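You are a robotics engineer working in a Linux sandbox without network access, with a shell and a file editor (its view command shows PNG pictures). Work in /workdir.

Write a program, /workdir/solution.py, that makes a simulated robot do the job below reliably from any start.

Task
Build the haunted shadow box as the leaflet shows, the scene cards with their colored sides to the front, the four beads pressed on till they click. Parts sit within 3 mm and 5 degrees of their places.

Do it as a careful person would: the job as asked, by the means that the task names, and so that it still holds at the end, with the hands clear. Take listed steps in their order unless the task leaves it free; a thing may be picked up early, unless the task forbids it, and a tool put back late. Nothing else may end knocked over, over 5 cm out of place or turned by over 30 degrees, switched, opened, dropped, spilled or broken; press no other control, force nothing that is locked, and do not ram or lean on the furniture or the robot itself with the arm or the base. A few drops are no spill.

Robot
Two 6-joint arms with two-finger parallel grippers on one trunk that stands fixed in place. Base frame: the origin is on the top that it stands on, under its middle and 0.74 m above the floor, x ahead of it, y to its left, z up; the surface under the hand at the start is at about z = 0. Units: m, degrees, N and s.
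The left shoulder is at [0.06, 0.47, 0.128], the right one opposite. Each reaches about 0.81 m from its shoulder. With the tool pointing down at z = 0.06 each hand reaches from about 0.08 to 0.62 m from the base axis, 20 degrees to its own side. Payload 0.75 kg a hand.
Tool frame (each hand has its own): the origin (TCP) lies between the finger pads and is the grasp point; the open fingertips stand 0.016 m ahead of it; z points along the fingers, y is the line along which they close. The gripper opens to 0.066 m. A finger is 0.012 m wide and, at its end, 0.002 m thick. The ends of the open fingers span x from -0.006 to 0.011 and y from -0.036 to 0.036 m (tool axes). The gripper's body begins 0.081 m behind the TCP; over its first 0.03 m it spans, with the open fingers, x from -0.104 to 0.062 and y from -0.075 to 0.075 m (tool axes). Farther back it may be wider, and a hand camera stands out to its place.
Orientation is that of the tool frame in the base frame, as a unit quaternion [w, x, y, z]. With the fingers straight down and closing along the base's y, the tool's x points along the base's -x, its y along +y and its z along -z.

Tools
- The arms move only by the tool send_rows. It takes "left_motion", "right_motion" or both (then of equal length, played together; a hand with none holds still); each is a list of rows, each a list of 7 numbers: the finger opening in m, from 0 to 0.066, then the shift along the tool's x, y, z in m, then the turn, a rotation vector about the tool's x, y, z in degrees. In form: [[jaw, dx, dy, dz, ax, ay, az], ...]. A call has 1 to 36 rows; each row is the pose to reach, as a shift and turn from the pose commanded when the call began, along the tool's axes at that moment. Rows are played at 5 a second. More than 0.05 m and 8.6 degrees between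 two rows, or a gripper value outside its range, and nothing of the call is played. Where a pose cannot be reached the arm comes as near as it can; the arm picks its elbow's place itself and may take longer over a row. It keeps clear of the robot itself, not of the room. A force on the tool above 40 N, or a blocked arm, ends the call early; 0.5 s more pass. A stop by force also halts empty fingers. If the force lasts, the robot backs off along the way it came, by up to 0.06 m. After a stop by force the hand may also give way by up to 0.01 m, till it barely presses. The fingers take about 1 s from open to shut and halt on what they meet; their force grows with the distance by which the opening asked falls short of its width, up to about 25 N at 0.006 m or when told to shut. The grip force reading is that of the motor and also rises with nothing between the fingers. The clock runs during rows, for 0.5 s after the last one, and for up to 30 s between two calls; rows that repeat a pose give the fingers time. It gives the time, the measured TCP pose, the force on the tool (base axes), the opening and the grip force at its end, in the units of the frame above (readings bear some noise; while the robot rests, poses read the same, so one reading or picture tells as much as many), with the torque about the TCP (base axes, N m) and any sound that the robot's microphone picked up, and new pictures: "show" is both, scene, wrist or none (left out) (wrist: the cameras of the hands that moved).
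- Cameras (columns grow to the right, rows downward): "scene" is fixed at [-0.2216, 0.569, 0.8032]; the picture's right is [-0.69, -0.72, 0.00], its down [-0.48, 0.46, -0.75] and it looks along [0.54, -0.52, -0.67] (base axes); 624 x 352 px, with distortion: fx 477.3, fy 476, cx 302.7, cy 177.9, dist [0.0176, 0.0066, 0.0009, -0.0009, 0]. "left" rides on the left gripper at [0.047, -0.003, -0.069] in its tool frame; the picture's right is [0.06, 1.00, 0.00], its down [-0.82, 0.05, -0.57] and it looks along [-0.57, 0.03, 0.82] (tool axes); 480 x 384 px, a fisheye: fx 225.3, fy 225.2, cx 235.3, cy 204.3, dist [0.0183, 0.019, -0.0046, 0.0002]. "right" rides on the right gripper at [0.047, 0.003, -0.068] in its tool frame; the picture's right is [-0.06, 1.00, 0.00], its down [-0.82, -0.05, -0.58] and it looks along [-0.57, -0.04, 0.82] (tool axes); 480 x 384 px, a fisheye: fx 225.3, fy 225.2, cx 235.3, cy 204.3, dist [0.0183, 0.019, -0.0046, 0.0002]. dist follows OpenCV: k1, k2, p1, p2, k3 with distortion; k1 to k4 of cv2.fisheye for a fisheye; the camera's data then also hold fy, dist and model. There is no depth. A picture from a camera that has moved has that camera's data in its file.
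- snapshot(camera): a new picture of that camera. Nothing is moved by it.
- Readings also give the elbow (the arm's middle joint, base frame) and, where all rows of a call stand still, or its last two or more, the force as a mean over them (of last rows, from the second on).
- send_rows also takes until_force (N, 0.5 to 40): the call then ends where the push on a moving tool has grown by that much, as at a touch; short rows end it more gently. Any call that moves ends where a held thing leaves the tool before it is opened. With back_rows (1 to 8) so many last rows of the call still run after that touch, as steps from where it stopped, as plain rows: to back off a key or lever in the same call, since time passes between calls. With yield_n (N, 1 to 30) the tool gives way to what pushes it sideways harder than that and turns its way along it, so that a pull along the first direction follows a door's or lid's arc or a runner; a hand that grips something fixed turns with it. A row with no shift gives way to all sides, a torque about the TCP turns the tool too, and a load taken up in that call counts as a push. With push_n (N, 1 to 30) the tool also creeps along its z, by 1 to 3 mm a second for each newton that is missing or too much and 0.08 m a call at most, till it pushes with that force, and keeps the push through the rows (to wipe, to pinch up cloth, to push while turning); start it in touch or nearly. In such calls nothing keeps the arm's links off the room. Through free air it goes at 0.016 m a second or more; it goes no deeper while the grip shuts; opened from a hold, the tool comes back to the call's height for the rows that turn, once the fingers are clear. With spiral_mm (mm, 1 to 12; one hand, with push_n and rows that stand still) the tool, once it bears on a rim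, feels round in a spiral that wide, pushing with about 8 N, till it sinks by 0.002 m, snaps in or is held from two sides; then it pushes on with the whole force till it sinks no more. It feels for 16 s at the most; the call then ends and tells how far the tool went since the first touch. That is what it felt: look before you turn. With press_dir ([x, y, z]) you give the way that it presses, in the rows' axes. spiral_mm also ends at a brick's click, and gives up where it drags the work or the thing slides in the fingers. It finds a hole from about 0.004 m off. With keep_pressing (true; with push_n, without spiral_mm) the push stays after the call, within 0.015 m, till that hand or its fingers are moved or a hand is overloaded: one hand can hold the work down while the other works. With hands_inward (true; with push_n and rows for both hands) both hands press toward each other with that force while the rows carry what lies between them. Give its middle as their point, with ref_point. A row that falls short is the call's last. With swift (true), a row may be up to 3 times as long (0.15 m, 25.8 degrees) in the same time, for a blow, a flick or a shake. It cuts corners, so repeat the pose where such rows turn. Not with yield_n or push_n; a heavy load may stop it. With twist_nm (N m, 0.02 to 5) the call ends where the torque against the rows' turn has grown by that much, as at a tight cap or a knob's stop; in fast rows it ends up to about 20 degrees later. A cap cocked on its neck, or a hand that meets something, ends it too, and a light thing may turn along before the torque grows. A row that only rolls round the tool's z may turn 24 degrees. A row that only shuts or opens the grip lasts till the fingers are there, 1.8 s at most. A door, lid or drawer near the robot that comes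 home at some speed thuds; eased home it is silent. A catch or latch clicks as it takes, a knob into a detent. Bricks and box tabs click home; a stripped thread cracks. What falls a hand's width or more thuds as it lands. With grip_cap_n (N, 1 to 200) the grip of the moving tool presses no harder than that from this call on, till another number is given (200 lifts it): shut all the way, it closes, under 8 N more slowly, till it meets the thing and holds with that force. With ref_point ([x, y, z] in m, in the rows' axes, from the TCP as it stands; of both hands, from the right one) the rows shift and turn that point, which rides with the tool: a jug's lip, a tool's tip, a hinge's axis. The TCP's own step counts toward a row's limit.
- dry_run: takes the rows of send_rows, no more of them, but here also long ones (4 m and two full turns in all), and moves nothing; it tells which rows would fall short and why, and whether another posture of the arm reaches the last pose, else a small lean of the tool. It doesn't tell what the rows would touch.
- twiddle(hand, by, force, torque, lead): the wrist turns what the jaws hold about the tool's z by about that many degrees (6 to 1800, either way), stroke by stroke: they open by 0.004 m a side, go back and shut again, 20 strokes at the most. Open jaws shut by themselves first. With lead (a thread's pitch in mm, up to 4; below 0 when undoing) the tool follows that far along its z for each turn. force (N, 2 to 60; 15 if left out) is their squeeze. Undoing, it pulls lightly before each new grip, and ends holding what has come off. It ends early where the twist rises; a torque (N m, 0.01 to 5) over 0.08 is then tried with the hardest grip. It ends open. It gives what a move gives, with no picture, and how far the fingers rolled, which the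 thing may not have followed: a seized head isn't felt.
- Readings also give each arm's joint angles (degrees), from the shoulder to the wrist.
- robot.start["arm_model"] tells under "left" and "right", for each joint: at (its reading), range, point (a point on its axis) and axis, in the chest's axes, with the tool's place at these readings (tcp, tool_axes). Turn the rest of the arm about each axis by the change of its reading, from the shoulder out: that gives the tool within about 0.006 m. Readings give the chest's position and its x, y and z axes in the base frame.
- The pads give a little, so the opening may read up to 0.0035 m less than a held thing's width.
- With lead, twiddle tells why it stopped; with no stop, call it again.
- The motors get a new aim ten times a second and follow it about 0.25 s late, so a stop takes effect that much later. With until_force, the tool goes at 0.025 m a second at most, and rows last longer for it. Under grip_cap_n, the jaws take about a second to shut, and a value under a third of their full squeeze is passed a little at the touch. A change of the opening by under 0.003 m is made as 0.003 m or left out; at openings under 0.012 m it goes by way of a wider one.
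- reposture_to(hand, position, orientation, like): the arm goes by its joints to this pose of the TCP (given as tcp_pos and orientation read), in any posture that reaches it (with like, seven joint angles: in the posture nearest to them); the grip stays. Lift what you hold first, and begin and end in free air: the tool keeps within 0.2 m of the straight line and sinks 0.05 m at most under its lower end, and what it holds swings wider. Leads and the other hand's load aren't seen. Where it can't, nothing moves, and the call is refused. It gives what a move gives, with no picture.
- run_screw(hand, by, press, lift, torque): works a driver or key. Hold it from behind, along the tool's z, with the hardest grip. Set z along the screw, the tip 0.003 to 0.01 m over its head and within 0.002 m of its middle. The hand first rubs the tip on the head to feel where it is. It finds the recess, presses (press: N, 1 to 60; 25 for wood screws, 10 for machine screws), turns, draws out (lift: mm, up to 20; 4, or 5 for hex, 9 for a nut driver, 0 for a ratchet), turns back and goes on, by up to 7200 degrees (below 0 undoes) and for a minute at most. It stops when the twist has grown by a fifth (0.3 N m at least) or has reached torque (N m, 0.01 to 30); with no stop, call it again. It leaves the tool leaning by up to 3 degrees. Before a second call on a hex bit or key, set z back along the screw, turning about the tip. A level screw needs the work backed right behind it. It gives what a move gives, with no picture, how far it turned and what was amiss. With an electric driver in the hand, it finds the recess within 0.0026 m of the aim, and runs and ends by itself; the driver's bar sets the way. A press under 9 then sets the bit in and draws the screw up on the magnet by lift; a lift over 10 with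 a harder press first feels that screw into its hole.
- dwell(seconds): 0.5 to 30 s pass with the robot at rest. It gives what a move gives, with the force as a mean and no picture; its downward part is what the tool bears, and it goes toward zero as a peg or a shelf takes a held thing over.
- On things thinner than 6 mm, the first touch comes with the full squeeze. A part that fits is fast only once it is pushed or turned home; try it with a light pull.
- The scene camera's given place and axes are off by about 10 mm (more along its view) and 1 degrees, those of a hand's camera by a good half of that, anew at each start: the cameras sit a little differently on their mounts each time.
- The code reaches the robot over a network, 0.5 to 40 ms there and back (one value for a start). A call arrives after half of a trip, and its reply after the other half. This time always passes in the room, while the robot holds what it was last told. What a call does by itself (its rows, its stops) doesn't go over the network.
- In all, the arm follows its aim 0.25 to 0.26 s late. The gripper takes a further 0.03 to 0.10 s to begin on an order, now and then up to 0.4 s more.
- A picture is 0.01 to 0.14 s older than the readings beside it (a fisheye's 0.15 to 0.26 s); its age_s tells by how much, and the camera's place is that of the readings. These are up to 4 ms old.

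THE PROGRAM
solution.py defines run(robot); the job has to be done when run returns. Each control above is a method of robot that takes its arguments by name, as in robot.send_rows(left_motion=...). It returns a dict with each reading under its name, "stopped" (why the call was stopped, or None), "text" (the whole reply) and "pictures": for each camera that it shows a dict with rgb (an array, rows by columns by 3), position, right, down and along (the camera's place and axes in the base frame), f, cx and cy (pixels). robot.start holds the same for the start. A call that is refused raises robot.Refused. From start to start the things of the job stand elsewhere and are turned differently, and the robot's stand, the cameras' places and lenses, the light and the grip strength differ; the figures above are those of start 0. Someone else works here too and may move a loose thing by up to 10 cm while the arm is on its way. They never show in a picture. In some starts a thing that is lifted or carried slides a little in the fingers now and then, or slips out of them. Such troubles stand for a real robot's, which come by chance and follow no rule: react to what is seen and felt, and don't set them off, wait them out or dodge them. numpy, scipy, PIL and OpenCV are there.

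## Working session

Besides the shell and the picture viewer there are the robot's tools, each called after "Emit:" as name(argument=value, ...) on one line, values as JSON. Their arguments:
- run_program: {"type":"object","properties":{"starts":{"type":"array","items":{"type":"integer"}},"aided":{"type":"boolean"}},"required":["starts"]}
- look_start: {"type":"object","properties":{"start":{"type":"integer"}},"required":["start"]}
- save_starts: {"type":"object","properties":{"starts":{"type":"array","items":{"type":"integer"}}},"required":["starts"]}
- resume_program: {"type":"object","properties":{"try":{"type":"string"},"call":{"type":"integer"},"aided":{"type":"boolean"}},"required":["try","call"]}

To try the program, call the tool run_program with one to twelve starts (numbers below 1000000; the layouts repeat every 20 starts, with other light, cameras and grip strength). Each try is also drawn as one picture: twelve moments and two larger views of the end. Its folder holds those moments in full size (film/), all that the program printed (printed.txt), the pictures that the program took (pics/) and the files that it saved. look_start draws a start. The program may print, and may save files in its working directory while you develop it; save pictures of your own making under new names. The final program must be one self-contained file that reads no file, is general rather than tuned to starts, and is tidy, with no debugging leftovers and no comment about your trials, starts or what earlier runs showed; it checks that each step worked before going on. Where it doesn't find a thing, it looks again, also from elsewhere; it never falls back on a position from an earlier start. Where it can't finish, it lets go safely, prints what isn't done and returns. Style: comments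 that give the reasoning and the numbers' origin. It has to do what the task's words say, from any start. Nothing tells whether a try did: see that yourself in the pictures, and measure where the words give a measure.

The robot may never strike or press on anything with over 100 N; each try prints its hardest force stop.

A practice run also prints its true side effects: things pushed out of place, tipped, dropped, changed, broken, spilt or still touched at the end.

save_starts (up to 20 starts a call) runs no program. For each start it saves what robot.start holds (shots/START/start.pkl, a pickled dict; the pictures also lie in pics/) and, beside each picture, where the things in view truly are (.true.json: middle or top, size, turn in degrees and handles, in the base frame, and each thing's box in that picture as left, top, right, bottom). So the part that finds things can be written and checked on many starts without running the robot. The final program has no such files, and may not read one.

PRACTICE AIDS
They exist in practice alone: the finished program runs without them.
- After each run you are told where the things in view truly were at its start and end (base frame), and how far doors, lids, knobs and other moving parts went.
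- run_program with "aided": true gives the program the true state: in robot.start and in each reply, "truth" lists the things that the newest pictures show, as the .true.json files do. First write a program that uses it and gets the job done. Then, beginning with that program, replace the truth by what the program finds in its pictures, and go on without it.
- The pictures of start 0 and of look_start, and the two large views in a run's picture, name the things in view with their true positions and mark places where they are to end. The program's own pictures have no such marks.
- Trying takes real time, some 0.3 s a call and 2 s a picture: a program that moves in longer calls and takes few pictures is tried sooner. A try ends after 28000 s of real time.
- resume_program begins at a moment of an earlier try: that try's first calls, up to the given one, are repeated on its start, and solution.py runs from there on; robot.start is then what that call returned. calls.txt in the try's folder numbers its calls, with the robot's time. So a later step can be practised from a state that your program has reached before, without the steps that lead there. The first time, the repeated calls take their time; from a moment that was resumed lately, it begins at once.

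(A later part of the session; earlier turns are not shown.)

View /workdir/runs/035_start93/film.png

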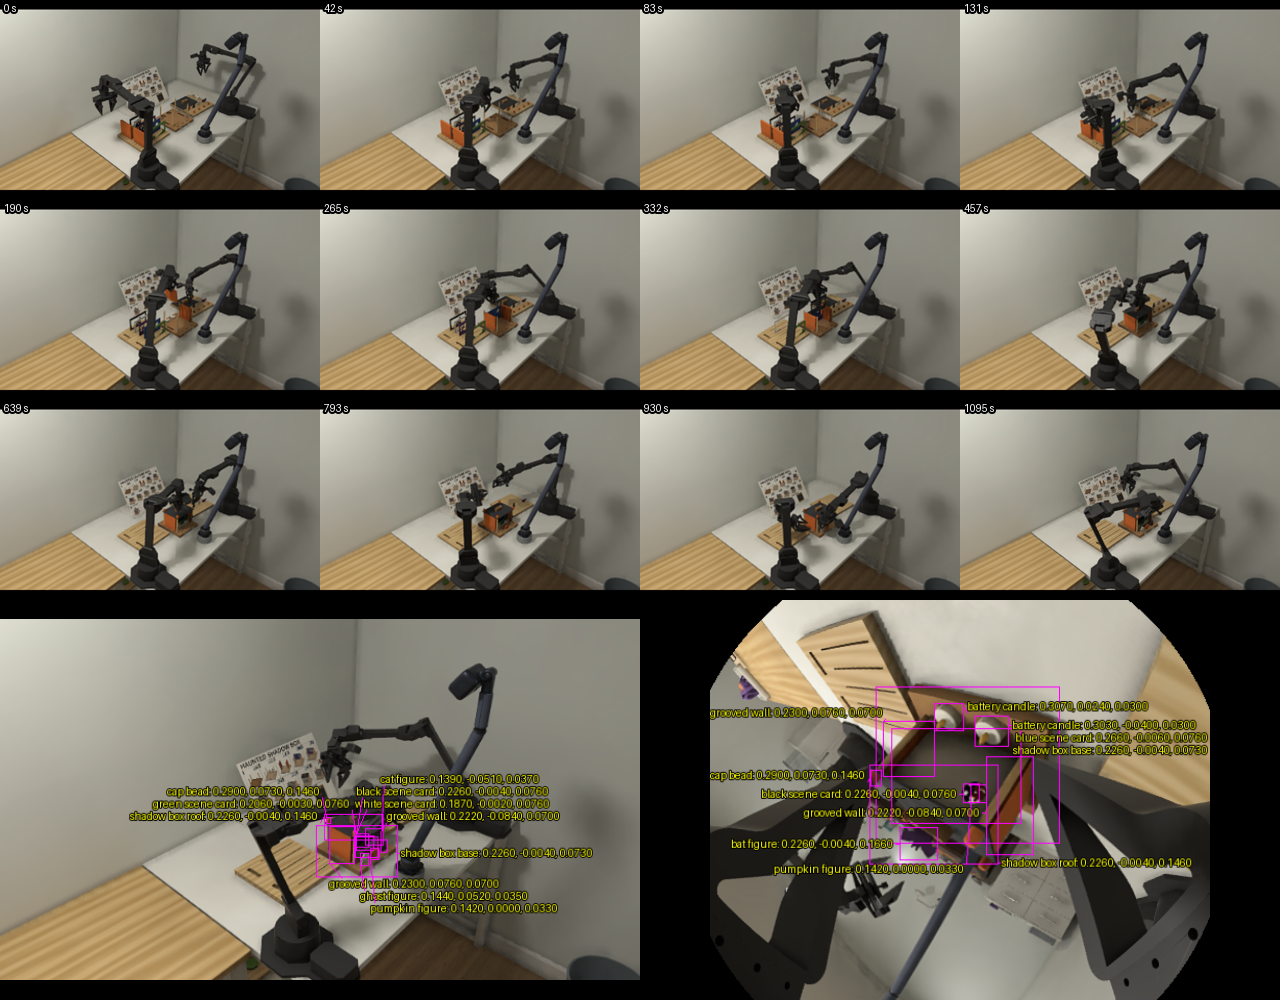

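```bash
cd /workdir; sed -n '/^# ======== The job/,$p' solution.py | tail -n +331; grep -n "snaps" solution.py | head; cat runs/035_start93/printed.txt
```

```text
        arm.retreat = [way(1), way(0)]
        arm.move(way(1), step=5)
        return angle, viewers

    def tap_in(self, arm, angle, viewers):
        """Lower the part past its rim. The arm scatters by about as much as a tenon has play, and a part that
        bears on the rim doesn't slide, so it is lifted and tried anew, on a spiral of places. Told to go 4.5 mm
        deep, the soft arm stays within 1 mm of a rim that it bears on, and sinks past 3.2 if it is free."""
        part = arm.held
        for k in range(12):
            # A tap that misses can turn a part that is held by its edges by ten degrees between the pads.
            swung = k > 0 and arm.grip.swivel.any()
            if swung or k % 4 == 0 and (k or part.play < 1):
                arm.move(self.aim(arm, angle, (part.depth + 5 + 7 * swung) * Z), step=3, free=False)
                part.doubt = part.doubt + variances([0, 0, 0, 0, 5 * swung, 0])
                self.check_hold(arm, viewers, self.world.base)
            aside = 0.4 * np.sqrt(k) * turn(137.5 * k * Z) @ Y
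            aim = lambda sunk, tilt=(0, 0, 0): self.aim(arm, angle, aside + (part.depth - sunk) * Z, tilt)
            sunk = lambda: part.depth - self.offset(part, angle)[2]
            arm.move(aim(-3), step=3, free=False)
            arm.settle(aim(-3), apply(inverse(arm.grasp()), part.tip), within=0.6 * part.play, tries=3)
            arm.move(aim(4.5), step=2, free=False)
            if 1 < sunk() < 3.2:
                # It has caught where the taper ends; rocking frees it.
                arm.move(aim(4.5, (1.5, 1, 0.7)), aim(5, (-1.5, -1, -0.7)), aim(5.5), step=3, free=False)
            if sunk() >= 3.2:
                return
        raise Setback(f"the {part.name} does not go in")

    def seat(self, arm):
        w, part = self.world, arm.held
        angle, viewers = self.bring(arm)
        snaps = arm.snaps
        self.tap_in(arm, angle, viewers)
        # A part that catches turns in the fingers unfelt, so a long way down is begun with a look.
        for height in [part.depth - 10] * (part.depth - part.drop > 30) + [part.drop - 1] * 2:
            arm.move(self.aim(arm, angle, height * Z), step=5, free=False)
            self.check_hold(arm, viewers, w.base)
            aside, high, turned = self.misfit(part)
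            if aside > 2 + part.play or high > part.depth - 3.5 or turned > 5:
                raise Setback(f"the {part.name} has caught on the way in")
            if high < part.drop + 2.5:
                break
        arm.relax()
        arm.retreat = [back(arm.here(), 45)]
        arm.set_jaw(arm.grip.jaw)
        arm.held, part.clicked = None, arm.snaps > snaps
        part.parent, part.local = w.base, part.seat @ pose(rotation=turn(angle * Z))
        self.withdraw(arm)
        self.check_seat(part, viewers)

    def check_seat(self, part, viewers):
        """Look at a part that has been let go, from elsewhere if these hands see too little of it."""
        part.doubt, eyes = variances([0.7, 0.7, 1.5, 1, 1, 1]), []
        wider = [variances([2, 2, 3 + part.drop / 2, 3, 3, 2])]
        for _ in range(3):
            before = part.local
            fit = self.look(viewers, self.world.base, part, wider)
            if self.shown(fit, part) and fit.support(part)[1] >= 12:
                self.watch = viewers[-1]
                return
            part.local, arm = before, viewers[0]
            eyes.append(arm.camera.world()[:3, 3])
            goal = self.plan.vantage(arm, apply(part.world(), part.shape.at[part.shape.at[:, 2] > 10][::3]),
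                                     [arm.other.body(arm.other.q, arm.other.load())], taken=eyes)
            if goal is not None:
                self.travel(arm, goal, OPEN)
        part.lost = True
        raise Setback(f"the {part.name} is not in its place")

    def push_home(self, part):
        """Push on a part with the shut fingertips: a bead, harder each time, until it clicks. A push fit takes
        up to 24 N, and the robot stops at 40."""
        pusher = self.plan.pusher(part, apply(part.world(), part.crown), [-3 * Z, 25 * Z], self.watch)
        if pusher is None:
            raise Setback(f"no fingertip gets at the {part.name}")
        arm, tool, point = pusher
        over = lambda height: pose(height * Z) @ tool
        goal = arm.solve(over(25))
        self.make_room(arm, [goal], arm.hand_hulls(OPEN))
        self.travel(arm, goal, 0)
        arm.retreat, snaps = [over(25)], arm.snaps
        arm.move(over(5), step=7)
        arm.settle(over(5), point, within=0.8, tries=3)
        home = over(-self.misfit(part)[1])
        arm.move(home, step=3, free=False)
        for force in (16, 23, 30) if isinstance(part, Bead) else (6,):
            arm.press(home, point, -force * Z)
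            part.clicked = arm.snaps > snaps
            if part.clicked:
                break
        self.withdraw(arm)
        part.local = part.seat.copy()
        if not part.clicked:
            arm.set_jaw(OPEN)
            self.check_seat(part, [arm])

    # ---- The job

    def recover(self):
        """After a setback: notice a part that has left the fingers, and get the hands into free air."""
        for arm in self.world.arms:
            if arm.held:
                arm.set_jaw(0)
                arm.held.setbacks += 1
                if arm.opening < EMPTY:
                    arm.held.hang(None)
                    arm.held.lost, arm.held = True, None
            self.withdraw(arm)

    def carry_on(self, arm):
        """Do the next thing for a part in the hand. After repeated setbacks, or before giving up on a grip,
        make sure that it is held as thought."""
        cost, change = self.plan.next_hand(arm)
        if arm.held.setbacks >= (2 if cost < np.inf else 1):
            self.examine(arm)
        elif cost == np.inf:
            self.set_down(arm)
        elif change:
            self.hand_over(arm, *change)
        else:
            self.seat(arm)

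    def advance(self, part):
        """Do the next thing that a part needs. False if it needs nothing more: it has to sit within 3 mm and
        5 degrees, less what a fit may err."""
        arm = next((arm for arm in self.world.arms if arm.held is part), None)
        aside, high, turned = self.misfit(part)
        entered = part.parent is self.world.base and aside < 2.5 and turned < 4.5 and high < part.depth - 3
        if part.lost:
            self.find(part)
        elif arm:
            self.carry_on(arm)
        elif not entered or high > 2.3 and part.crown is None:
            self.pick(part)
        elif high > 2.3 and not isinstance(part, Bead) or isinstance(part, Bead) and not part.clicked:
            self.push_home(part)
        else:
            part.local = part.seat.copy()
            return False
        return True

    def persist(self, name, step, *arguments):
        """Repeat a step until it has nothing left to do, and take stock after each setback. Four of a kind
        in a row are enough."""
        setbacks = [None]
        while len(setbacks) <= 24 and (setbacks[-1] is None or setbacks[-4:].count(setbacks[-1]) < 4):
            try:
                if setbacks[-1]:
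                    self.recover()
                if not step(*arguments):
                    return
                setbacks.append(None)
            except Setback as setback:
                print(f"{name}: {setback}")
                setbacks.append(str(setback))
        raise Setback(f"{name}: given up")

    def prepare(self):
        for arm in self.world.arms:
            arm.anchor_command()
            arm.find_camera()
        self.persist("survey", self.survey)

    def install(self, part):
        self.eyes = []
        self.persist(part.name, self.advance, part)
        self.to_do.remove(part)

    def inspect(self):
        """Look the finished box over from well away, from the front and from behind, since later work may have
        disturbed a bead or a figure. The hands stay there."""
        w = self.world
        near = Hulls(box((-165, -160, 0), (165, 160, 240))).moved(w.base.local)
        for arm, x in ((w.right, 90), (w.left, -90)):
            points = apply(w.base.local, [(x, y, 55) for y in range(-60, 61, 20)])
            other = arm.other.body(arm.other.q, arm.other.load())
            goal = self.plan.vantage(arm, points, [near, other], (240, 280, 320, 360))
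            if goal is None:
                self.park(arm)
            else:
                self.travel(arm, goal, OPEN)
        fit = self.look(w.arms, w.base)
        self.to_do = [part for part in w.beads + w.figures if fit.support(part)[1] >= 20 and fit.support(part)[0] < 0.3]
        for part in list(self.to_do):
            part.lost = True
            self.install(part)

    def set_down(self, arm):
        """Let go of a part just over a free patch of the table."""
        tool = self.plan.resting_place(arm)
        self.travel(arm, arm.solve(pose(40 * Z) @ tool))
        arm.move(tool, step=5, free=False)
        arm.retreat = [back(tool, 45)]
        arm.set_jaw(arm.grip.jaw)
        arm.held.hang(None)
        arm.held.doubt, arm.held = variances(2 * IN_HAND), None
        self.withdraw(arm)

    def let_go(self):
        for arm in sorted(self.world.arms, key=lambda arm: arm.held is not None):
            if arm.held:
                self.set_down(arm)
            self.park(arm)

    def build(self):
        self.prepare()
        for part in self.world.parts:
            self.install(part)
        self.persist("inspection", self.inspect)


def run(robot):
    job = Job(robot)
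    try:
        job.build()
    except Setback as setback:
        print(setback)
        with suppress(Setback):
            job.recover()
            job.persist("letting go", job.let_go)
    print("Not done: " + ", ".join(part.name for part in job.to_do) if job.to_do else "The shadow box is built.")
930:        self.snaps, self.retreat = 0, []
1002:        self.snaps += sum(line.startswith("heard") and "snap" in line for line in reply["text"].splitlines())
1135:        picture = picture or self.robot.snapshot(camera=self.name)["pictures"][self.name]
2246:        snaps = arm.snaps
2260:        arm.held, part.clicked = None, arm.snaps > snaps
2295:        arm.retreat, snaps = [over(25)], arm.snaps
2302:            part.clicked = arm.snaps > snaps
candle: the base has moved
blue card: the blue card has slid in the fingers
ghost: the ghost has slid in the fingers
ghost: there is no free route for the right arm
ghost: there is no free route for the right arm
ghost: the ghost is not in its place
The shadow box is built.
```

```bash
cd /workdir; ls runs/035_start93/pics/*.png | wc -l; ls runs/035_start93/pics/*.png | tail -70 | xargs -n1 basename | tr '\n' ' '; python3 - <<'E'
import glob,cv2,numpy as np,os
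fs=sorted(glob.glob('/workdir/runs/035_start93/pics/*.png'))[-66:-18]
T=[]
for f in fs:
    im=cv2.imread(f)[::-1,::-1]
    im=cv2.resize(np.ascontiguousarray(im[70:384,60:420]),(200,174),interpolation=cv2.INTER_AREA);im=(255*(im/255)**.7).astype(np.uint8)
    cv2.putText(im,os.path.basename(f)[:-4],(3,14),0,.45,(0,255,255),1);T.append(im)
cv2.imwrite('/workdir/v/a.png',np.vstack([np.hstack(T[i:i+8]) for i in range(0,len(T),8)]))
E
```

```text
212
498_left.png 499_right.png 504_left.png 505_right.png 507_right.png 516_left.png 517_right.png 520_left.png 521_right.png 529_right.png 530_left.png 533_right.png 534_left.png 542_right.png 545_left.png 547_left.png 548_right.png 553_left.png 554_right.png 556_left.png 557_right.png 570_right.png 571_left.png 573_right.png 574_left.png 588_left.png 589_right.png 592_right.png 595_left.png 597_left.png 598_right.png 601_left.png 602_right.png 609_left.png 610_right.png 615_left.png 616_right.png 620_left.png 621_right.png 623_left.png 624_right.png 626_left.png 627_right.png 631_left.png 633_left.png 635_left.png 637_left.png 639_left.png 641_left.png 644_right.png 654_left.png 656_left.png 657_right.png 661_left.png 662_right.png 668_left.png 669_right.png 673_left.png 674_right.png 677_right.png 687_left.png 688_right.png 691_left.png 692_right.png 700_left.png 701_right.png 705_left.png 706_right.png 709_left.png 710_right.png 
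```

View /workdir/v/a.png

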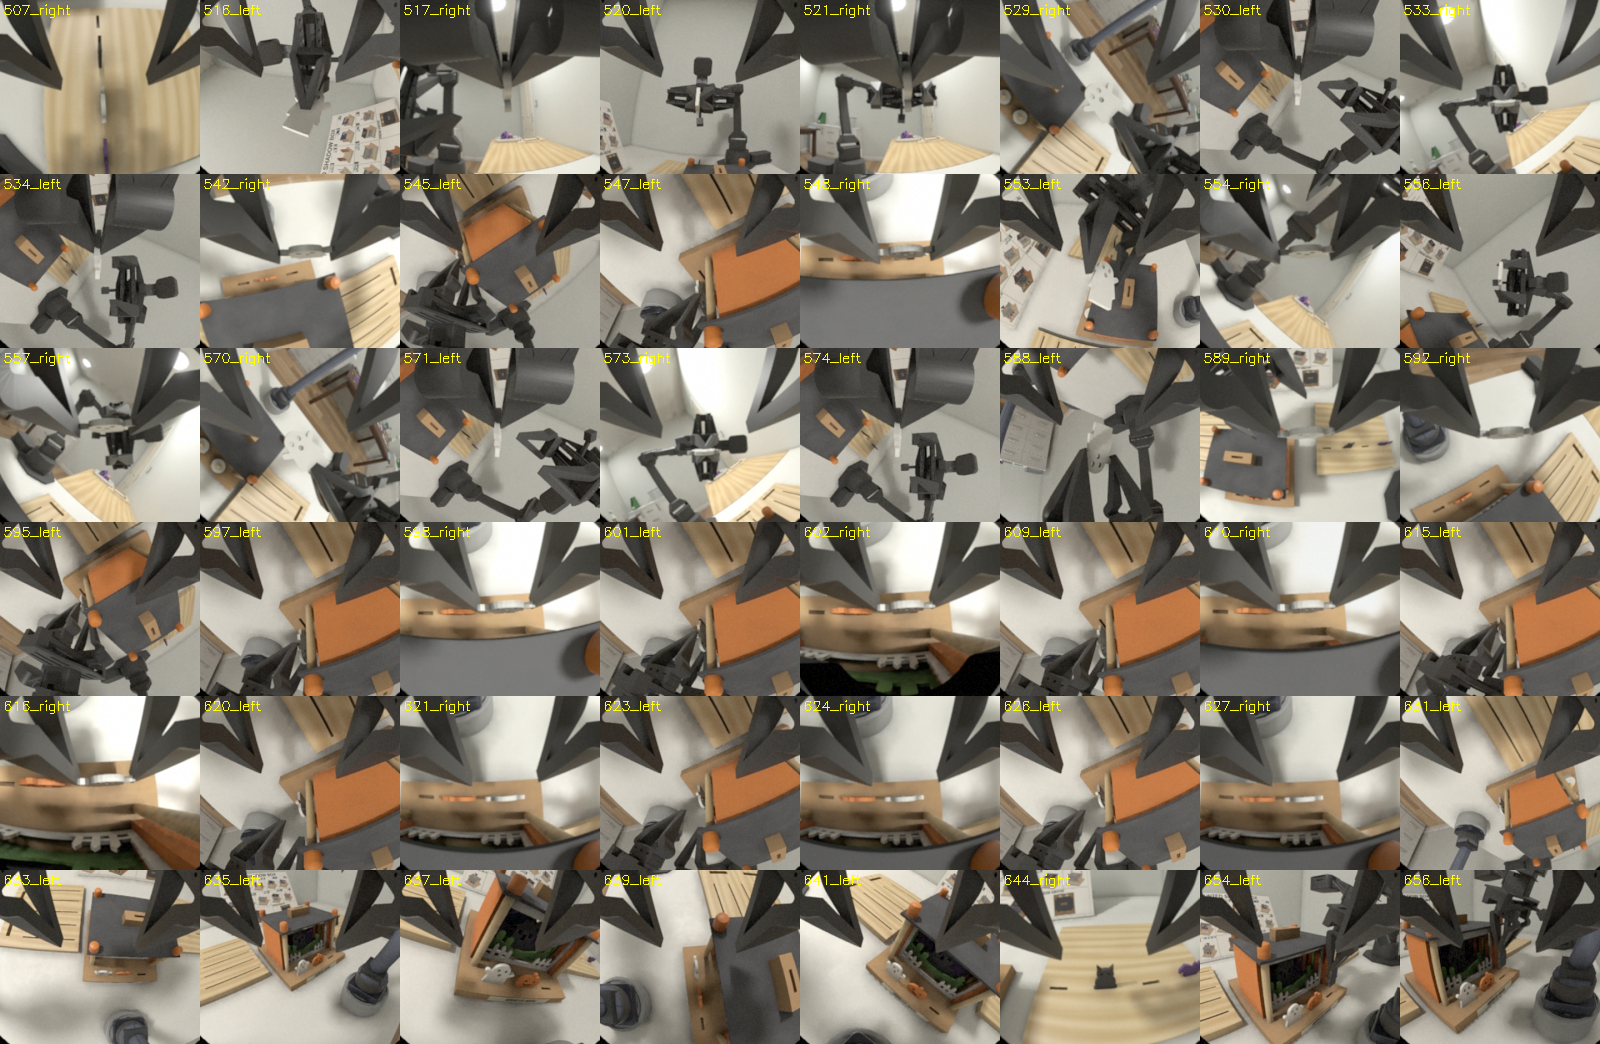

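Emit:
run_program(starts=[104,105,106,107,108,109,110,111,112,113,114,115], aided=false)

```text
start 104: the program ran to its end; ended at 970 s after 577 calls; force stops 0; side effects: none; picture: runs/036_start104/film.png
truly, at the start (base frame, m): shadow box base middle [0.382, -0.024, 0.073], turned -79.0 degrees; grooved wall middle [0.312, 0.343, 0.067], turned -91.0 degrees; grooved wall middle [0.436, 0.341, 0.067], turned -91.0 degrees; white scene card middle [0.42, 0.206, 0.059], turned -91.0 degrees; green scene card middle [0.28, 0.208, 0.059], turned -91.0 degrees; black scene card middle [0.464, 0.205, 0.059], turned -91.0 degrees; purple scene card middle [0.372, 0.207, 0.059], turned -91.0 degrees; blue scene card middle [0.326, 0.208, 0.059], turned -91.0 degrees; battery candle middle [0.409, -0.398, 0.041], turned -86.0 degrees; battery candle middle [0.477, -0.394, 0.041], turned -86.0 degrees; shadow box roof middle [0.426, -0.261, 0.032], turned -86.0 degrees; ghost figure middle [0.332, -0.328, 0.032], turned -86.0 degrees; pumpkin figure middle [0.324, -0.202, 0.03], turned -86.0 degrees; cat figure middle [0.328, -0.265, 0.034], turned -86.0 degrees; bat figure middle [0.337, -0.396, 0.027], turned -86.0 degrees; cap bead middle [0.274, -0.214, 0.028], turned 94.0 degrees
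truly, at the end (base frame, m): shadow box base middle [0.382, -0.024, 0.073], turned -79.0 degrees; grooved wall middle [0.399, -0.102, 0.07], turned 101.0 degrees; grooved wall middle [0.367, 0.055, 0.07], turned -78.0 degrees; white scene card middle [0.344, -0.031, 0.076], turned -79.0 degrees; green scene card middle [0.363, -0.027, 0.076], turned -79.0 degrees; black scene card middle [0.383, -0.024, 0.076], turned -79.0 degrees; purple scene card middle [0.402, -0.019, 0.076], turned -79.0 degrees; blue scene card middle [0.422, -0.016, 0.076], turned -79.0 degrees; battery candle middle [0.454, 0.022, 0.03], turned 62.0 degrees; battery candle middle [0.465, -0.041, 0.03], turned 51.0 degrees; shadow box roof middle [0.383, -0.023, 0.146], turned -79.0 degrees; ghost figure middle [0.289, 0.01, 0.035], turned -79.0 degrees; pumpkin figure middle [0.299, -0.04, 0.033], turned -78.0 degrees; cat figure middle [0.309, -0.091, 0.037], turned -78.0 degrees; bat figure middle [0.383, -0.023, 0.166], turned -79.0 degrees; cap bead middle [0.426, 0.067, 0.146], turned 160.0 degrees
The shadow box is built.

start 105: the program ran to its end; ended at 1326 s after 727 calls; force stops 0; side effects: none; picture: runs/036_start105/film.png
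truly, at the start (base frame, m): shadow box base middle [0.293, -0.034, 0.073], turned -89.0 degrees; grooved wall middle [0.261, 0.33, 0.067], turned -90.0 degrees; grooved wall middle [0.385, 0.33, 0.067], turned -90.0 degrees; white scene card middle [0.371, 0.195, 0.059], turned -90.0 degrees; green scene card middle [0.231, 0.195, 0.059], turned -90.0 degrees; black scene card middle [0.415, 0.195, 0.059], turned -90.0 degrees; purple scene card middle [0.323, 0.195, 0.059], turned -90.0 degrees; blue scene card middle [0.277, 0.195, 0.059], turned -90.0 degrees; battery candle middle [0.319, -0.422, 0.041], turned -98.0 degrees; battery candle middle [0.387, -0.432, 0.041], turned -98.0 degrees; shadow box roof middle [0.365, -0.291, 0.032], turned -98.0 degrees; ghost figure middle [0.259, -0.338, 0.032], turned -98.0 degrees; pumpkin figure middle [0.278, -0.213, 0.03], turned -98.0 degrees; cat figure middle [0.268, -0.275, 0.034], turned -98.0 degrees; bat figure middle [0.249, -0.405, 0.027], turned -98.0 degrees; cap bead middle [0.226, -0.214, 0.028], turned 82.0 degrees
truly, at the end (base frame, m): shadow box base middle [0.293, -0.034, 0.073], turned -89.0 degrees; grooved wall middle [0.294, -0.114, 0.07], turned 91.0 degrees; grooved wall middle [0.292, 0.046, 0.07], turned -89.0 degrees; white scene card middle [0.254, -0.034, 0.076], turned -89.0 degrees; green scene card middle [0.273, -0.034, 0.076], turned -89.0 degrees; black scene card middle [0.293, -0.034, 0.076], turned -89.0 degrees; purple scene card middle [0.313, -0.034, 0.076], turned -89.0 degrees; blue scene card middle [0.333, -0.034, 0.076], turned -89.0 degrees; battery candle middle [0.37, 0.0, 0.03], turned 170.0 degrees; battery candle middle [0.371, -0.066, 0.03], turned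 -62.0 degrees; shadow box roof middle [0.292, -0.035, 0.146], turned -89.0 degrees; ghost figure middle [0.207, 0.016, 0.035], turned -90.0 degrees; pumpkin figure middle [0.208, -0.035, 0.033], turned -89.0 degrees; cat figure middle [0.209, -0.087, 0.037], turned -89.0 degrees; bat figure middle [0.292, -0.035, 0.166], turned -89.0 degrees; cap bead middle [0.352, 0.047, 0.146], turned -67.0 degrees
wall: the wall has slid in the fingers
roof: the roof has slid in the fingers
pumpkin: the pumpkin has slid in the fingers
ghost: the right arm stopped in row 25 (right hand): the held thing left the tool; the commanded pose is now the measured one
The shadow box is built.

start 106: the program ran to its end; ended at 1094 s after 644 calls; force stops 0; side effects: none; picture: runs/036_start106/film.png
truly, at the start (base frame, m): shadow box base middle [0.296, -0.038, 0.073], turned -94.0 degrees; grooved wall middle [0.276, 0.334, 0.067], turned -96.0 degrees; grooved wall middle [0.4, 0.321, 0.067], turned -96.0 degrees; white scene card middle [0.371, 0.188, 0.059], turned -96.0 degrees; green scene card middle [0.232, 0.203, 0.059], turned -96.0 degrees; black scene card middle [0.415, 0.184, 0.059], turned -96.0 degrees; purple scene card middle [0.324, 0.193, 0.059], turned -96.0 degrees; blue scene card middle [0.278, 0.198, 0.059], turned -96.0 degrees; battery candle middle [0.357, -0.4, 0.041], turned -89.0 degrees; battery candle middle [0.425, -0.398, 0.041], turned -89.0 degrees; shadow box roof middle [0.38, -0.263, 0.032], turned -89.0 degrees; ghost figure middle [0.283, -0.327, 0.032], turned -89.0 degrees; pumpkin figure middle [0.28, -0.2, 0.03], turned -89.0 degrees; cat figure middle [0.282, -0.263, 0.034], turned -89.0 degrees; bat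 figure middle [0.284, -0.394, 0.027], turned -89.0 degrees; cap bead middle [0.23, -0.21, 0.028], turned 91.0 degrees
truly, at the end (base frame, m): shadow box base middle [0.296, -0.038, 0.073], turned -94.0 degrees; grooved wall middle [0.291, -0.118, 0.07], turned 86.0 degrees; grooved wall middle [0.302, 0.042, 0.07], turned -94.0 degrees; white scene card middle [0.257, -0.034, 0.076], turned -94.0 degrees; green scene card middle [0.276, -0.036, 0.076], turned -94.0 degrees; black scene card middle [0.296, -0.038, 0.076], turned -94.0 degrees; purple scene card middle [0.316, -0.04, 0.076], turned -94.0 degrees; blue scene card middle [0.336, -0.041, 0.076], turned -94.0 degrees; battery candle middle [0.377, -0.012, 0.03], turned -137.0 degrees; battery candle middle [0.372, -0.077, 0.03], turned -66.0 degrees; shadow box roof middle [0.296, -0.037, 0.146], turned -94.0 degrees; ghost figure middle [0.215, 0.02, 0.035], turned -94.0 degrees; pumpkin figure middle [0.212, -0.031, 0.033], turned -94.0 degrees; cat figure middle [0.208, -0.083, 0.037], turned -94.0 degrees; bat figure middle [0.297, -0.037, 0.166], turned -94.0 degrees; cap bead middle [0.362, 0.038, 0.146], turned -14.0 degrees
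wall: the wall has slid in the fingers
The shadow box is built.

start 107: the program ran to its end; ended at 1010 s after 614 calls; force stops 0; side effects: none; picture: runs/036_start107/film.png
truly, at the start (base frame, m): shadow box base middle [0.289, -0.033, 0.073], turned -87.0 degrees; grooved wall middle [0.276, 0.337, 0.067], turned -97.0 degrees; grooved wall middle [0.399, 0.323, 0.067], turned -97.0 degrees; white scene card middle [0.37, 0.19, 0.059], turned -97.0 degrees; green scene card middle [0.231, 0.206, 0.059], turned -97.0 degrees; black scene card middle [0.414, 0.185, 0.059], turned -97.0 degrees; purple scene card middle [0.322, 0.196, 0.059], turned -97.0 degrees; blue scene card middle [0.277, 0.201, 0.059], turned -97.0 degrees; battery candle middle [0.351, -0.407, 0.041], turned -87.0 degrees; battery candle middle [0.419, -0.403, 0.041], turned -87.0 degrees; shadow box roof middle [0.369, -0.27, 0.032], turned -87.0 degrees; ghost figure middle [0.274, -0.337, 0.032], turned -87.0 degrees; pumpkin figure middle [0.267, -0.211, 0.03], turned -87.0 degrees; cat figure middle [0.271, -0.274, 0.034], turned -87.0 degrees; bat figure middle [0.279, -0.404, 0.027], turned -87.0 degrees; cap bead middle [0.216, -0.223, 0.028], turned 93.0 degrees
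truly, at the end (base frame, m): shadow box base middle [0.289, -0.033, 0.073], turned -87.0 degrees; grooved wall middle [0.293, -0.113, 0.07], turned 93.0 degrees; grooved wall middle [0.285, 0.047, 0.07], turned -88.0 degrees; white scene card middle [0.248, -0.034, 0.076], turned -87.0 degrees; green scene card middle [0.268, -0.034, 0.076], turned -87.0 degrees; black scene card middle [0.288, -0.034, 0.076], turned -87.0 degrees; purple scene card middle [0.309, -0.033, 0.076], turned -87.0 degrees; blue scene card middle [0.329, -0.031, 0.076], turned -87.0 degrees; battery candle middle [0.366, 0.002, 0.03], turned 173.0 degrees; battery candle middle [0.369, -0.061, 0.03], turned -57.0 degrees; shadow box roof middle [0.289, -0.033, 0.146], turned -87.0 degrees; ghost figure middle [0.202, 0.015, 0.035], turned -86.0 degrees; pumpkin figure middle [0.204, -0.037, 0.033], turned -87.0 degrees; cat figure middle [0.206, -0.089, 0.037], turned -87.0 degrees; bat figure middle [0.289, -0.033, 0.166], turned -87.0 degrees; cap bead middle [0.345, 0.05, 0.146], turned -167.0 degrees
wall: the wall has slid in the fingers
blue card: the blue card has slid in the fingers
ghost: the ghost has slid in the fingers
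The shadow box is built.

start 108: the program ran to its end; ended at 1074 s after 643 calls; force stops 0; side effects: none; picture: runs/036_start108/film.png
truly, at the start (base frame, m): shadow box base middle [0.329, -0.036, 0.073], turned -84.0 degrees; grooved wall middle [0.261, 0.33, 0.067], turned -90.0 degrees; grooved wall middle [0.385, 0.33, 0.067], turned -90.0 degrees; white scene card middle [0.371, 0.195, 0.059], turned -90.0 degrees; green scene card middle [0.231, 0.195, 0.059], turned -90.0 degrees; black scene card middle [0.415, 0.195, 0.059], turned -90.0 degrees; purple scene card middle [0.323, 0.195, 0.059], turned -90.0 degrees; blue scene card middle [0.277, 0.195, 0.059], turned -90.0 degrees; battery candle middle [0.333, -0.413, 0.041], turned -94.0 degrees; battery candle middle [0.401, -0.418, 0.041], turned -94.0 degrees; shadow box roof middle [0.369, -0.279, 0.032], turned -94.0 degrees; ghost figure middle [0.267, -0.333, 0.032], turned -94.0 degrees; pumpkin figure middle [0.276, -0.207, 0.03], turned -94.0 degrees; cat figure middle [0.271, -0.27, 0.034], turned -94.0 degrees; bat figure middle [0.262, -0.401, 0.027], turned -94.0 degrees; cap bead middle [0.224, -0.213, 0.028], turned 86.0 degrees
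truly, at the end (base frame, m): shadow box base middle [0.356, -0.049, 0.073], turned -84.0 degrees; grooved wall middle [0.365, -0.128, 0.07], turned 96.0 degrees; grooved wall middle [0.348, 0.031, 0.07], turned -84.0 degrees; white scene card middle [0.317, -0.053, 0.076], turned -84.0 degrees; green scene card middle [0.337, -0.051, 0.076], turned -84.0 degrees; black scene card middle [0.356, -0.049, 0.076], turned -84.0 degrees; purple scene card middle [0.376, -0.047, 0.076], turned -84.0 degrees; blue scene card middle [0.396, -0.044, 0.076], turned -84.0 degrees; battery candle middle [0.432, -0.008, 0.03], turned -163.0 degrees; battery candle middle [0.439, -0.072, 0.03], turned 37.0 degrees; shadow box roof middle [0.356, -0.049, 0.146], turned -84.0 degrees; ghost figure middle [0.266, -0.006, 0.035], turned -84.0 degrees; pumpkin figure middle [0.272, -0.058, 0.033], turned -84.0 degrees; cat figure middle [0.277, -0.11, 0.037], turned -84.0 degrees; bat figure middle [0.355, -0.049, 0.166], turned -84.0 degrees; cap bead middle [0.407, 0.037, 0.146], turned -161.0 degrees
The shadow box is built.

start 109: the program ran to its end; ended at 1092 s after 670 calls; force stops 0; side effects: none; picture: runs/036_start109/film.png
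truly, at the start (base frame, m): shadow box base middle [0.353, -0.037, 0.073], turned -90.0 degrees; grooved wall middle [0.268, 0.34, 0.067], turned -93.0 degrees; grooved wall middle [0.392, 0.333, 0.067], turned -93.0 degrees; white scene card middle [0.371, 0.199, 0.059], turned -93.0 degrees; green scene card middle [0.231, 0.206, 0.059], turned -93.0 degrees; black scene card middle [0.415, 0.197, 0.059], turned -93.0 degrees; purple scene card middle [0.323, 0.201, 0.059], turned -93.0 degrees; blue scene card middle [0.277, 0.204, 0.059], turned -93.0 degrees; battery candle middle [0.34, -0.42, 0.041], turned -96.0 degrees; battery candle middle [0.408, -0.426, 0.041], turned -96.0 degrees; shadow box roof middle [0.379, -0.287, 0.032], turned -96.0 degrees; ghost figure middle [0.276, -0.338, 0.032], turned -96.0 degrees; pumpkin figure middle [0.288, -0.213, 0.03], turned -96.0 degrees; cat figure middle [0.282, -0.275, 0.034], turned -96.0 degrees; bat figure middle [0.269, -0.406, 0.027], turned -96.0 degrees; cap bead middle [0.236, -0.217, 0.028], turned 84.0 degrees
truly, at the end (base frame, m): shadow box base middle [0.353, -0.037, 0.073], turned -90.0 degrees; grooved wall middle [0.353, -0.117, 0.07], turned 90.0 degrees; grooved wall middle [0.353, 0.043, 0.07], turned -90.0 degrees; white scene card middle [0.313, -0.036, 0.076], turned -90.0 degrees; green scene card middle [0.333, -0.036, 0.076], turned -90.0 degrees; black scene card middle [0.353, -0.037, 0.076], turned -90.0 degrees; purple scene card middle [0.373, -0.037, 0.076], turned -90.0 degrees; blue scene card middle [0.393, -0.038, 0.076], turned -90.0 degrees; battery candle middle [0.432, -0.005, 0.03], turned 60.0 degrees; battery candle middle [0.433, -0.068, 0.03], turned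 30.0 degrees; shadow box roof middle [0.353, -0.036, 0.146], turned -90.0 degrees; ghost figure middle [0.268, 0.015, 0.035], turned -90.0 degrees; pumpkin figure middle [0.268, -0.037, 0.033], turned -90.0 degrees; cat figure middle [0.268, -0.089, 0.037], turned -90.0 degrees; bat figure middle [0.353, -0.036, 0.166], turned -90.0 degrees; cap bead middle [0.413, 0.043, 0.146], turned -170.0 degrees
wall: the wall has slid in the fingers
purple card: the purple card has slid in the fingers
The shadow box is built.

start 110: the program ran to its end; ended at 1094 s after 658 calls; force stops 0; side effects: none; picture: runs/036_start110/film.png
truly, at the start (base frame, m): shadow box base middle [0.332, -0.036, 0.073], turned -79.0 degrees; grooved wall middle [0.262, 0.343, 0.067], turned -92.0 degrees; grooved wall middle [0.386, 0.339, 0.067], turned -92.0 degrees; white scene card middle [0.368, 0.204, 0.059], turned -92.0 degrees; green scene card middle [0.228, 0.209, 0.059], turned -92.0 degrees; black scene card middle [0.412, 0.203, 0.059], turned -92.0 degrees; purple scene card middle [0.32, 0.206, 0.059], turned -92.0 degrees; blue scene card middle [0.274, 0.207, 0.059], turned -92.0 degrees; battery candle middle [0.355, -0.427, 0.041], turned -88.0 degrees; battery candle middle [0.423, -0.424, 0.041], turned -88.0 degrees; shadow box roof middle [0.376, -0.29, 0.032], turned -88.0 degrees; ghost figure middle [0.28, -0.354, 0.032], turned -88.0 degrees; pumpkin figure middle [0.276, -0.228, 0.03], turned -88.0 degrees; cat figure middle [0.278, -0.291, 0.034], turned -88.0 degrees; bat figure middle [0.283, -0.422, 0.027], turned -88.0 degrees; cap bead middle [0.225, -0.239, 0.028], turned 92.0 degrees
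truly, at the end (base frame, m): shadow box base middle [0.332, -0.037, 0.073], turned -79.0 degrees; grooved wall middle [0.347, -0.115, 0.07], turned 101.0 degrees; grooved wall middle [0.316, 0.042, 0.07], turned -79.0 degrees; white scene card middle [0.292, -0.044, 0.076], turned -79.0 degrees; green scene card middle [0.313, -0.041, 0.076], turned -79.0 degrees; black scene card middle [0.332, -0.036, 0.076], turned -79.0 degrees; purple scene card middle [0.351, -0.032, 0.076], turned -79.0 degrees; blue scene card middle [0.371, -0.028, 0.076], turned -79.0 degrees; battery candle middle [0.404, 0.01, 0.03], turned 81.0 degrees; battery candle middle [0.415, -0.054, 0.03], turned -49.0 degrees; shadow box roof middle [0.332, -0.037, 0.146], turned -79.0 degrees; ghost figure middle [0.239, -0.003, 0.035], turned -79.0 degrees; pumpkin figure middle [0.249, -0.053, 0.033], turned -78.0 degrees; cat figure middle [0.259, -0.104, 0.037], turned -79.0 degrees; bat figure middle [0.332, -0.036, 0.166], turned -79.0 degrees; cap bead middle [0.375, 0.054, 0.146], turned -178.0 degrees
wall: the wall has caught on the way in
roof: the roof is not where it was
The shadow box is built.

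start 111: the program ran to its end; ended at 1104 s after 673 calls; force stops 0; side effects: none; picture: runs/036_start111/film.png
truly, at the start (base frame, m): shadow box base middle [0.315, -0.038, 0.073], turned -81.0 degrees; grooved wall middle [0.271, 0.334, 0.067], turned -96.0 degrees; grooved wall middle [0.395, 0.322, 0.067], turned -96.0 degrees; white scene card middle [0.367, 0.189, 0.059], turned -96.0 degrees; green scene card middle [0.228, 0.203, 0.059], turned -96.0 degrees; black scene card middle [0.411, 0.185, 0.059], turned -96.0 degrees; purple scene card middle [0.32, 0.194, 0.059], turned -96.0 degrees; blue scene card middle [0.274, 0.198, 0.059], turned -96.0 degrees; battery candle middle [0.333, -0.43, 0.041], turned -99.0 degrees; battery candle middle [0.4, -0.441, 0.041], turned -99.0 degrees; shadow box roof middle [0.379, -0.3, 0.032], turned -99.0 degrees; ghost figure middle [0.273, -0.345, 0.032], turned -99.0 degrees; pumpkin figure middle [0.293, -0.22, 0.03], turned -99.0 degrees; cat figure middle [0.283, -0.283, 0.034], turned -99.0 degrees; bat figure middle [0.263, -0.412, 0.027], turned -99.0 degrees; cap bead middle [0.241, -0.221, 0.028], turned 81.0 degrees
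truly, at the end (base frame, m): shadow box base middle [0.315, -0.038, 0.073], turned -81.0 degrees; grooved wall middle [0.327, -0.117, 0.07], turned 99.0 degrees; grooved wall middle [0.303, 0.041, 0.07], turned -81.0 degrees; white scene card middle [0.276, -0.043, 0.076], turned -81.0 degrees; green scene card middle [0.296, -0.041, 0.076], turned -81.0 degrees; black scene card middle [0.315, -0.037, 0.076], turned -81.0 degrees; purple scene card middle [0.335, -0.034, 0.076], turned -81.0 degrees; blue scene card middle [0.354, -0.032, 0.076], turned -81.0 degrees; battery candle middle [0.389, 0.007, 0.03], turned 177.0 degrees; battery candle middle [0.398, -0.057, 0.03], turned -46.0 degrees; shadow box roof middle [0.315, -0.037, 0.146], turned -81.0 degrees; ghost figure middle [0.223, 0.0, 0.035], turned -81.0 degrees; pumpkin figure middle [0.231, -0.051, 0.033], turned -81.0 degrees; cat figure middle [0.239, -0.102, 0.037], turned -82.0 degrees; bat figure middle [0.315, -0.037, 0.166], turned -81.0 degrees; cap bead middle [0.363, 0.05, 0.146], turned 35.0 degrees
roof: the roof has slid in the fingers
pumpkin: there is no free route for the right arm
The shadow box is built.

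start 112: the program ran to its end; ended at 1192 s after 706 calls; force stops 0; side effects: none; picture: runs/036_start112/film.png
truly, at the start (base frame, m): shadow box base middle [0.343, -0.045, 0.073], turned -102.0 degrees; grooved wall middle [0.311, 0.33, 0.067], turned -90.0 degrees; grooved wall middle [0.435, 0.33, 0.067], turned -90.0 degrees; white scene card middle [0.421, 0.195, 0.059], turned -90.0 degrees; green scene card middle [0.281, 0.195, 0.059], turned -90.0 degrees; black scene card middle [0.465, 0.195, 0.059], turned -90.0 degrees; purple scene card middle [0.373, 0.195, 0.059], turned -90.0 degrees; blue scene card middle [0.327, 0.195, 0.059], turned -90.0 degrees; battery candle middle [0.398, -0.427, 0.041], turned -90.0 degrees; battery candle middle [0.466, -0.427, 0.041], turned -90.0 degrees; shadow box roof middle [0.424, -0.291, 0.032], turned -90.0 degrees; ghost figure middle [0.326, -0.352, 0.032], turned -90.0 degrees; pumpkin figure middle [0.326, -0.226, 0.03], turned -90.0 degrees; cat figure middle [0.326, -0.289, 0.034], turned -90.0 degrees; bat figure middle [0.326, -0.42, 0.027], turned -90.0 degrees; cap bead middle [0.275, -0.235, 0.028], turned 90.0 degrees
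truly, at the end (base frame, m): shadow box base middle [0.343, -0.045, 0.073], turned -102.0 degrees; grooved wall middle [0.328, -0.123, 0.07], turned 78.0 degrees; grooved wall middle [0.359, 0.033, 0.07], turned -102.0 degrees; white scene card middle [0.305, -0.037, 0.076], turned -101.0 degrees; green scene card middle [0.324, -0.04, 0.076], turned -101.0 degrees; black scene card middle [0.343, -0.046, 0.076], turned -102.0 degrees; purple scene card middle [0.363, -0.048, 0.076], turned -101.0 degrees; blue scene card middle [0.383, -0.053, 0.076], turned -101.0 degrees; battery candle middle [0.427, -0.029, 0.03], turned -152.0 degrees; battery candle middle [0.414, -0.093, 0.03], turned 169.0 degrees; shadow box roof middle [0.344, -0.045, 0.146], turned -102.0 degrees; ghost figure middle [0.271, 0.023, 0.035], turned -102.0 degrees; pumpkin figure middle [0.26, -0.027, 0.033], turned -102.0 degrees; cat figure middle [0.25, -0.079, 0.037], turned -101.0 degrees; bat figure middle [0.344, -0.044, 0.166], turned -102.0 degrees; cap bead middle [0.418, 0.021, 0.146], turned -61.0 degrees
wall: the wall has slid in the fingers
green card: the green card has slid in the fingers
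pumpkin: the pumpkin has slid in the fingers
pumpkin: the pumpkin has slid in the fingers
ghost: the ghost has slid in the fingers
The shadow box is built.

start 113: the program ran to its end; ended at 1165 s after 679 calls; force stops 0; side effects: none; picture: runs/036_start113/film.png
truly, at the start (base frame, m): shadow box base middle [0.287, -0.034, 0.073], turned -93.0 degrees; grooved wall middle [0.267, 0.339, 0.067], turned -91.0 degrees; grooved wall middle [0.391, 0.338, 0.067], turned -91.0 degrees; white scene card middle [0.376, 0.203, 0.059], turned -91.0 degrees; green scene card middle [0.236, 0.204, 0.059], turned -91.0 degrees; black scene card middle [0.42, 0.203, 0.059], turned -91.0 degrees; purple scene card middle [0.328, 0.203, 0.059], turned -91.0 degrees; blue scene card middle [0.282, 0.204, 0.059], turned -91.0 degrees; battery candle middle [0.332, -0.41, 0.041], turned -95.0 degrees; battery candle middle [0.399, -0.416, 0.041], turned -95.0 degrees; shadow box roof middle [0.37, -0.277, 0.032], turned -95.0 degrees; ghost figure middle [0.267, -0.329, 0.032], turned -95.0 degrees; pumpkin figure middle [0.278, -0.204, 0.03], turned -95.0 degrees; cat figure middle [0.272, -0.266, 0.034], turned -95.0 degrees; bat figure middle [0.261, -0.397, 0.027], turned -95.0 degrees; cap bead middle [0.226, -0.208, 0.028], turned 85.0 degrees
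truly, at the end (base frame, m): shadow box base middle [0.287, -0.034, 0.073], turned -93.0 degrees; grooved wall middle [0.283, -0.114, 0.07], turned 87.0 degrees; grooved wall middle [0.292, 0.046, 0.07], turned -93.0 degrees; white scene card middle [0.248, -0.032, 0.076], turned -93.0 degrees; green scene card middle [0.267, -0.034, 0.076], turned -93.0 degrees; black scene card middle [0.288, -0.034, 0.076], turned -93.0 degrees; purple scene card middle [0.307, -0.035, 0.076], turned -93.0 degrees; blue scene card middle [0.327, -0.036, 0.076], turned -93.0 degrees; battery candle middle [0.367, -0.007, 0.03], turned 176.0 degrees; battery candle middle [0.366, -0.07, 0.03], turned -63.0 degrees; shadow box roof middle [0.288, -0.034, 0.146], turned -93.0 degrees; ghost figure middle [0.205, 0.022, 0.035], turned -93.0 degrees; pumpkin figure middle [0.202, -0.029, 0.033], turned -93.0 degrees; cat figure middle [0.199, -0.081, 0.037], turned -94.0 degrees; bat figure middle [0.288, -0.034, 0.166], turned -94.0 degrees; cap bead middle [0.352, 0.043, 0.146], turned -33.0 degrees
white card: the base looks different
The shadow box is built.

start 114: the program ran to its end; ended at 1062 s after 648 calls; force stops 0; side effects: none; picture: runs/036_start114/film.png
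truly, at the start (base frame, m): shadow box base middle [0.31, -0.041, 0.073], turned -77.0 degrees; grooved wall middle [0.261, 0.33, 0.067], turned -90.0 degrees; grooved wall middle [0.385, 0.33, 0.067], turned -90.0 degrees; white scene card middle [0.371, 0.195, 0.059], turned -90.0 degrees; green scene card middle [0.231, 0.195, 0.059], turned -90.0 degrees; black scene card middle [0.415, 0.195, 0.059], turned -90.0 degrees; purple scene card middle [0.323, 0.195, 0.059], turned -90.0 degrees; blue scene card middle [0.277, 0.195, 0.059], turned -90.0 degrees; battery candle middle [0.349, -0.441, 0.041], turned -91.0 degrees; battery candle middle [0.417, -0.442, 0.041], turned -91.0 degrees; shadow box roof middle [0.378, -0.306, 0.032], turned -91.0 degrees; ghost figure middle [0.279, -0.365, 0.032], turned -91.0 degrees; pumpkin figure middle [0.281, -0.239, 0.03], turned -91.0 degrees; cat figure middle [0.28, -0.302, 0.034], turned -91.0 degrees; bat figure middle [0.278, -0.433, 0.027], turned -91.0 degrees; cap bead middle [0.23, -0.247, 0.028], turned 89.0 degrees
truly, at the end (base frame, m): shadow box base middle [0.31, -0.04, 0.073], turned -77.0 degrees; grooved wall middle [0.327, -0.119, 0.07], turned 103.0 degrees; grooved wall middle [0.292, 0.037, 0.07], turned -77.0 degrees; white scene card middle [0.27, -0.049, 0.076], turned -77.0 degrees; green scene card middle [0.291, -0.046, 0.076], turned -77.0 degrees; black scene card middle [0.309, -0.041, 0.076], turned -77.0 degrees; blue scene card middle [0.349, -0.032, 0.076], turned -77.0 degrees; battery candle middle [0.38, 0.008, 0.03], turned -177.0 degrees; battery candle middle [0.394, -0.053, 0.03], turned -35.0 degrees; shadow box roof middle [0.309, -0.04, 0.146], turned -77.0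 degrees; ghost figure middle [0.215, -0.008, 0.035], turned -77.0 degrees; pumpkin figure middle [0.227, -0.059, 0.033], turned -77.0 degrees; cat figure middle [0.239, -0.11, 0.037], turned -77.0 degrees; bat figure middle [0.309, -0.04, 0.166], turned -77.0 degrees; cap bead middle [0.351, 0.051, 0.146], turned -57.0 degrees; cap bead middle [0.386, -0.105, 0.146], turned -117.0 degrees
The shadow box is built.

start 115: the program ran to its end; ended at 1151 s after 681 calls; force stops 0; side effects: none; picture: runs/036_start115/film.png
truly, at the start (base frame, m): shadow box base middle [0.323, -0.018, 0.073], turned -88.0 degrees; grooved wall middle [0.261, 0.34, 0.067], turned -87.0 degrees; grooved wall middle [0.385, 0.345, 0.067], turned -87.0 degrees; white scene card middle [0.377, 0.21, 0.059], turned -87.0 degrees; green scene card middle [0.237, 0.204, 0.059], turned -87.0 degrees; black scene card middle [0.421, 0.212, 0.059], turned -87.0 degrees; purple scene card middle [0.329, 0.208, 0.059], turned -87.0 degrees; blue scene card middle [0.283, 0.206, 0.059], turned -87.0 degrees; battery candle middle [0.346, -0.421, 0.041], turned -91.0 degrees; battery candle middle [0.414, -0.423, 0.041], turned -91.0 degrees; shadow box roof middle [0.375, -0.286, 0.032], turned -91.0 degrees; ghost figure middle [0.276, -0.345, 0.032], turned -91.0 degrees; pumpkin figure middle [0.278, -0.219, 0.03], turned -91.0 degrees; cat figure middle [0.277, -0.282, 0.034], turned -91.0 degrees; bat figure middle [0.274, -0.413, 0.027], turned -91.0 degrees; cap bead middle [0.227, -0.227, 0.028], turned 89.0 degrees
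truly, at the end (base frame, m): shadow box base middle [0.323, -0.018, 0.073], turned -88.0 degrees; grooved wall middle [0.324, -0.099, 0.07], turned 92.0 degrees; grooved wall middle [0.32, 0.062, 0.07], turned -88.0 degrees; white scene card middle [0.282, -0.02, 0.076], turned -89.0 degrees; green scene card middle [0.302, -0.019, 0.076], turned -88.0 degrees; black scene card middle [0.322, -0.018, 0.076], turned -88.0 degrees; purple scene card middle [0.342, -0.017, 0.076], turned -88.0 degrees; blue scene card middle [0.363, -0.018, 0.076], turned -88.0 degrees; battery candle middle [0.4, 0.017, 0.03], turned -162.0 degrees; battery candle middle [0.401, -0.05, 0.03], turned -59.0 degrees; shadow box roof middle [0.323, -0.018, 0.146], turned -89.0 degrees; ghost figure middle [0.237, 0.031, 0.035], turned -89.0 degrees; pumpkin figure middle [0.238, -0.021, 0.033], turned -88.0 degrees; cat figure middle [0.239, -0.073, 0.037], turned -89.0 degrees; bat figure middle [0.323, -0.018, 0.166], turned -88.0 degrees; cap bead middle [0.381, 0.063, 0.146], turned 172.0 degrees
black card: the black card has slid in the fingers
The shadow box is built.
```

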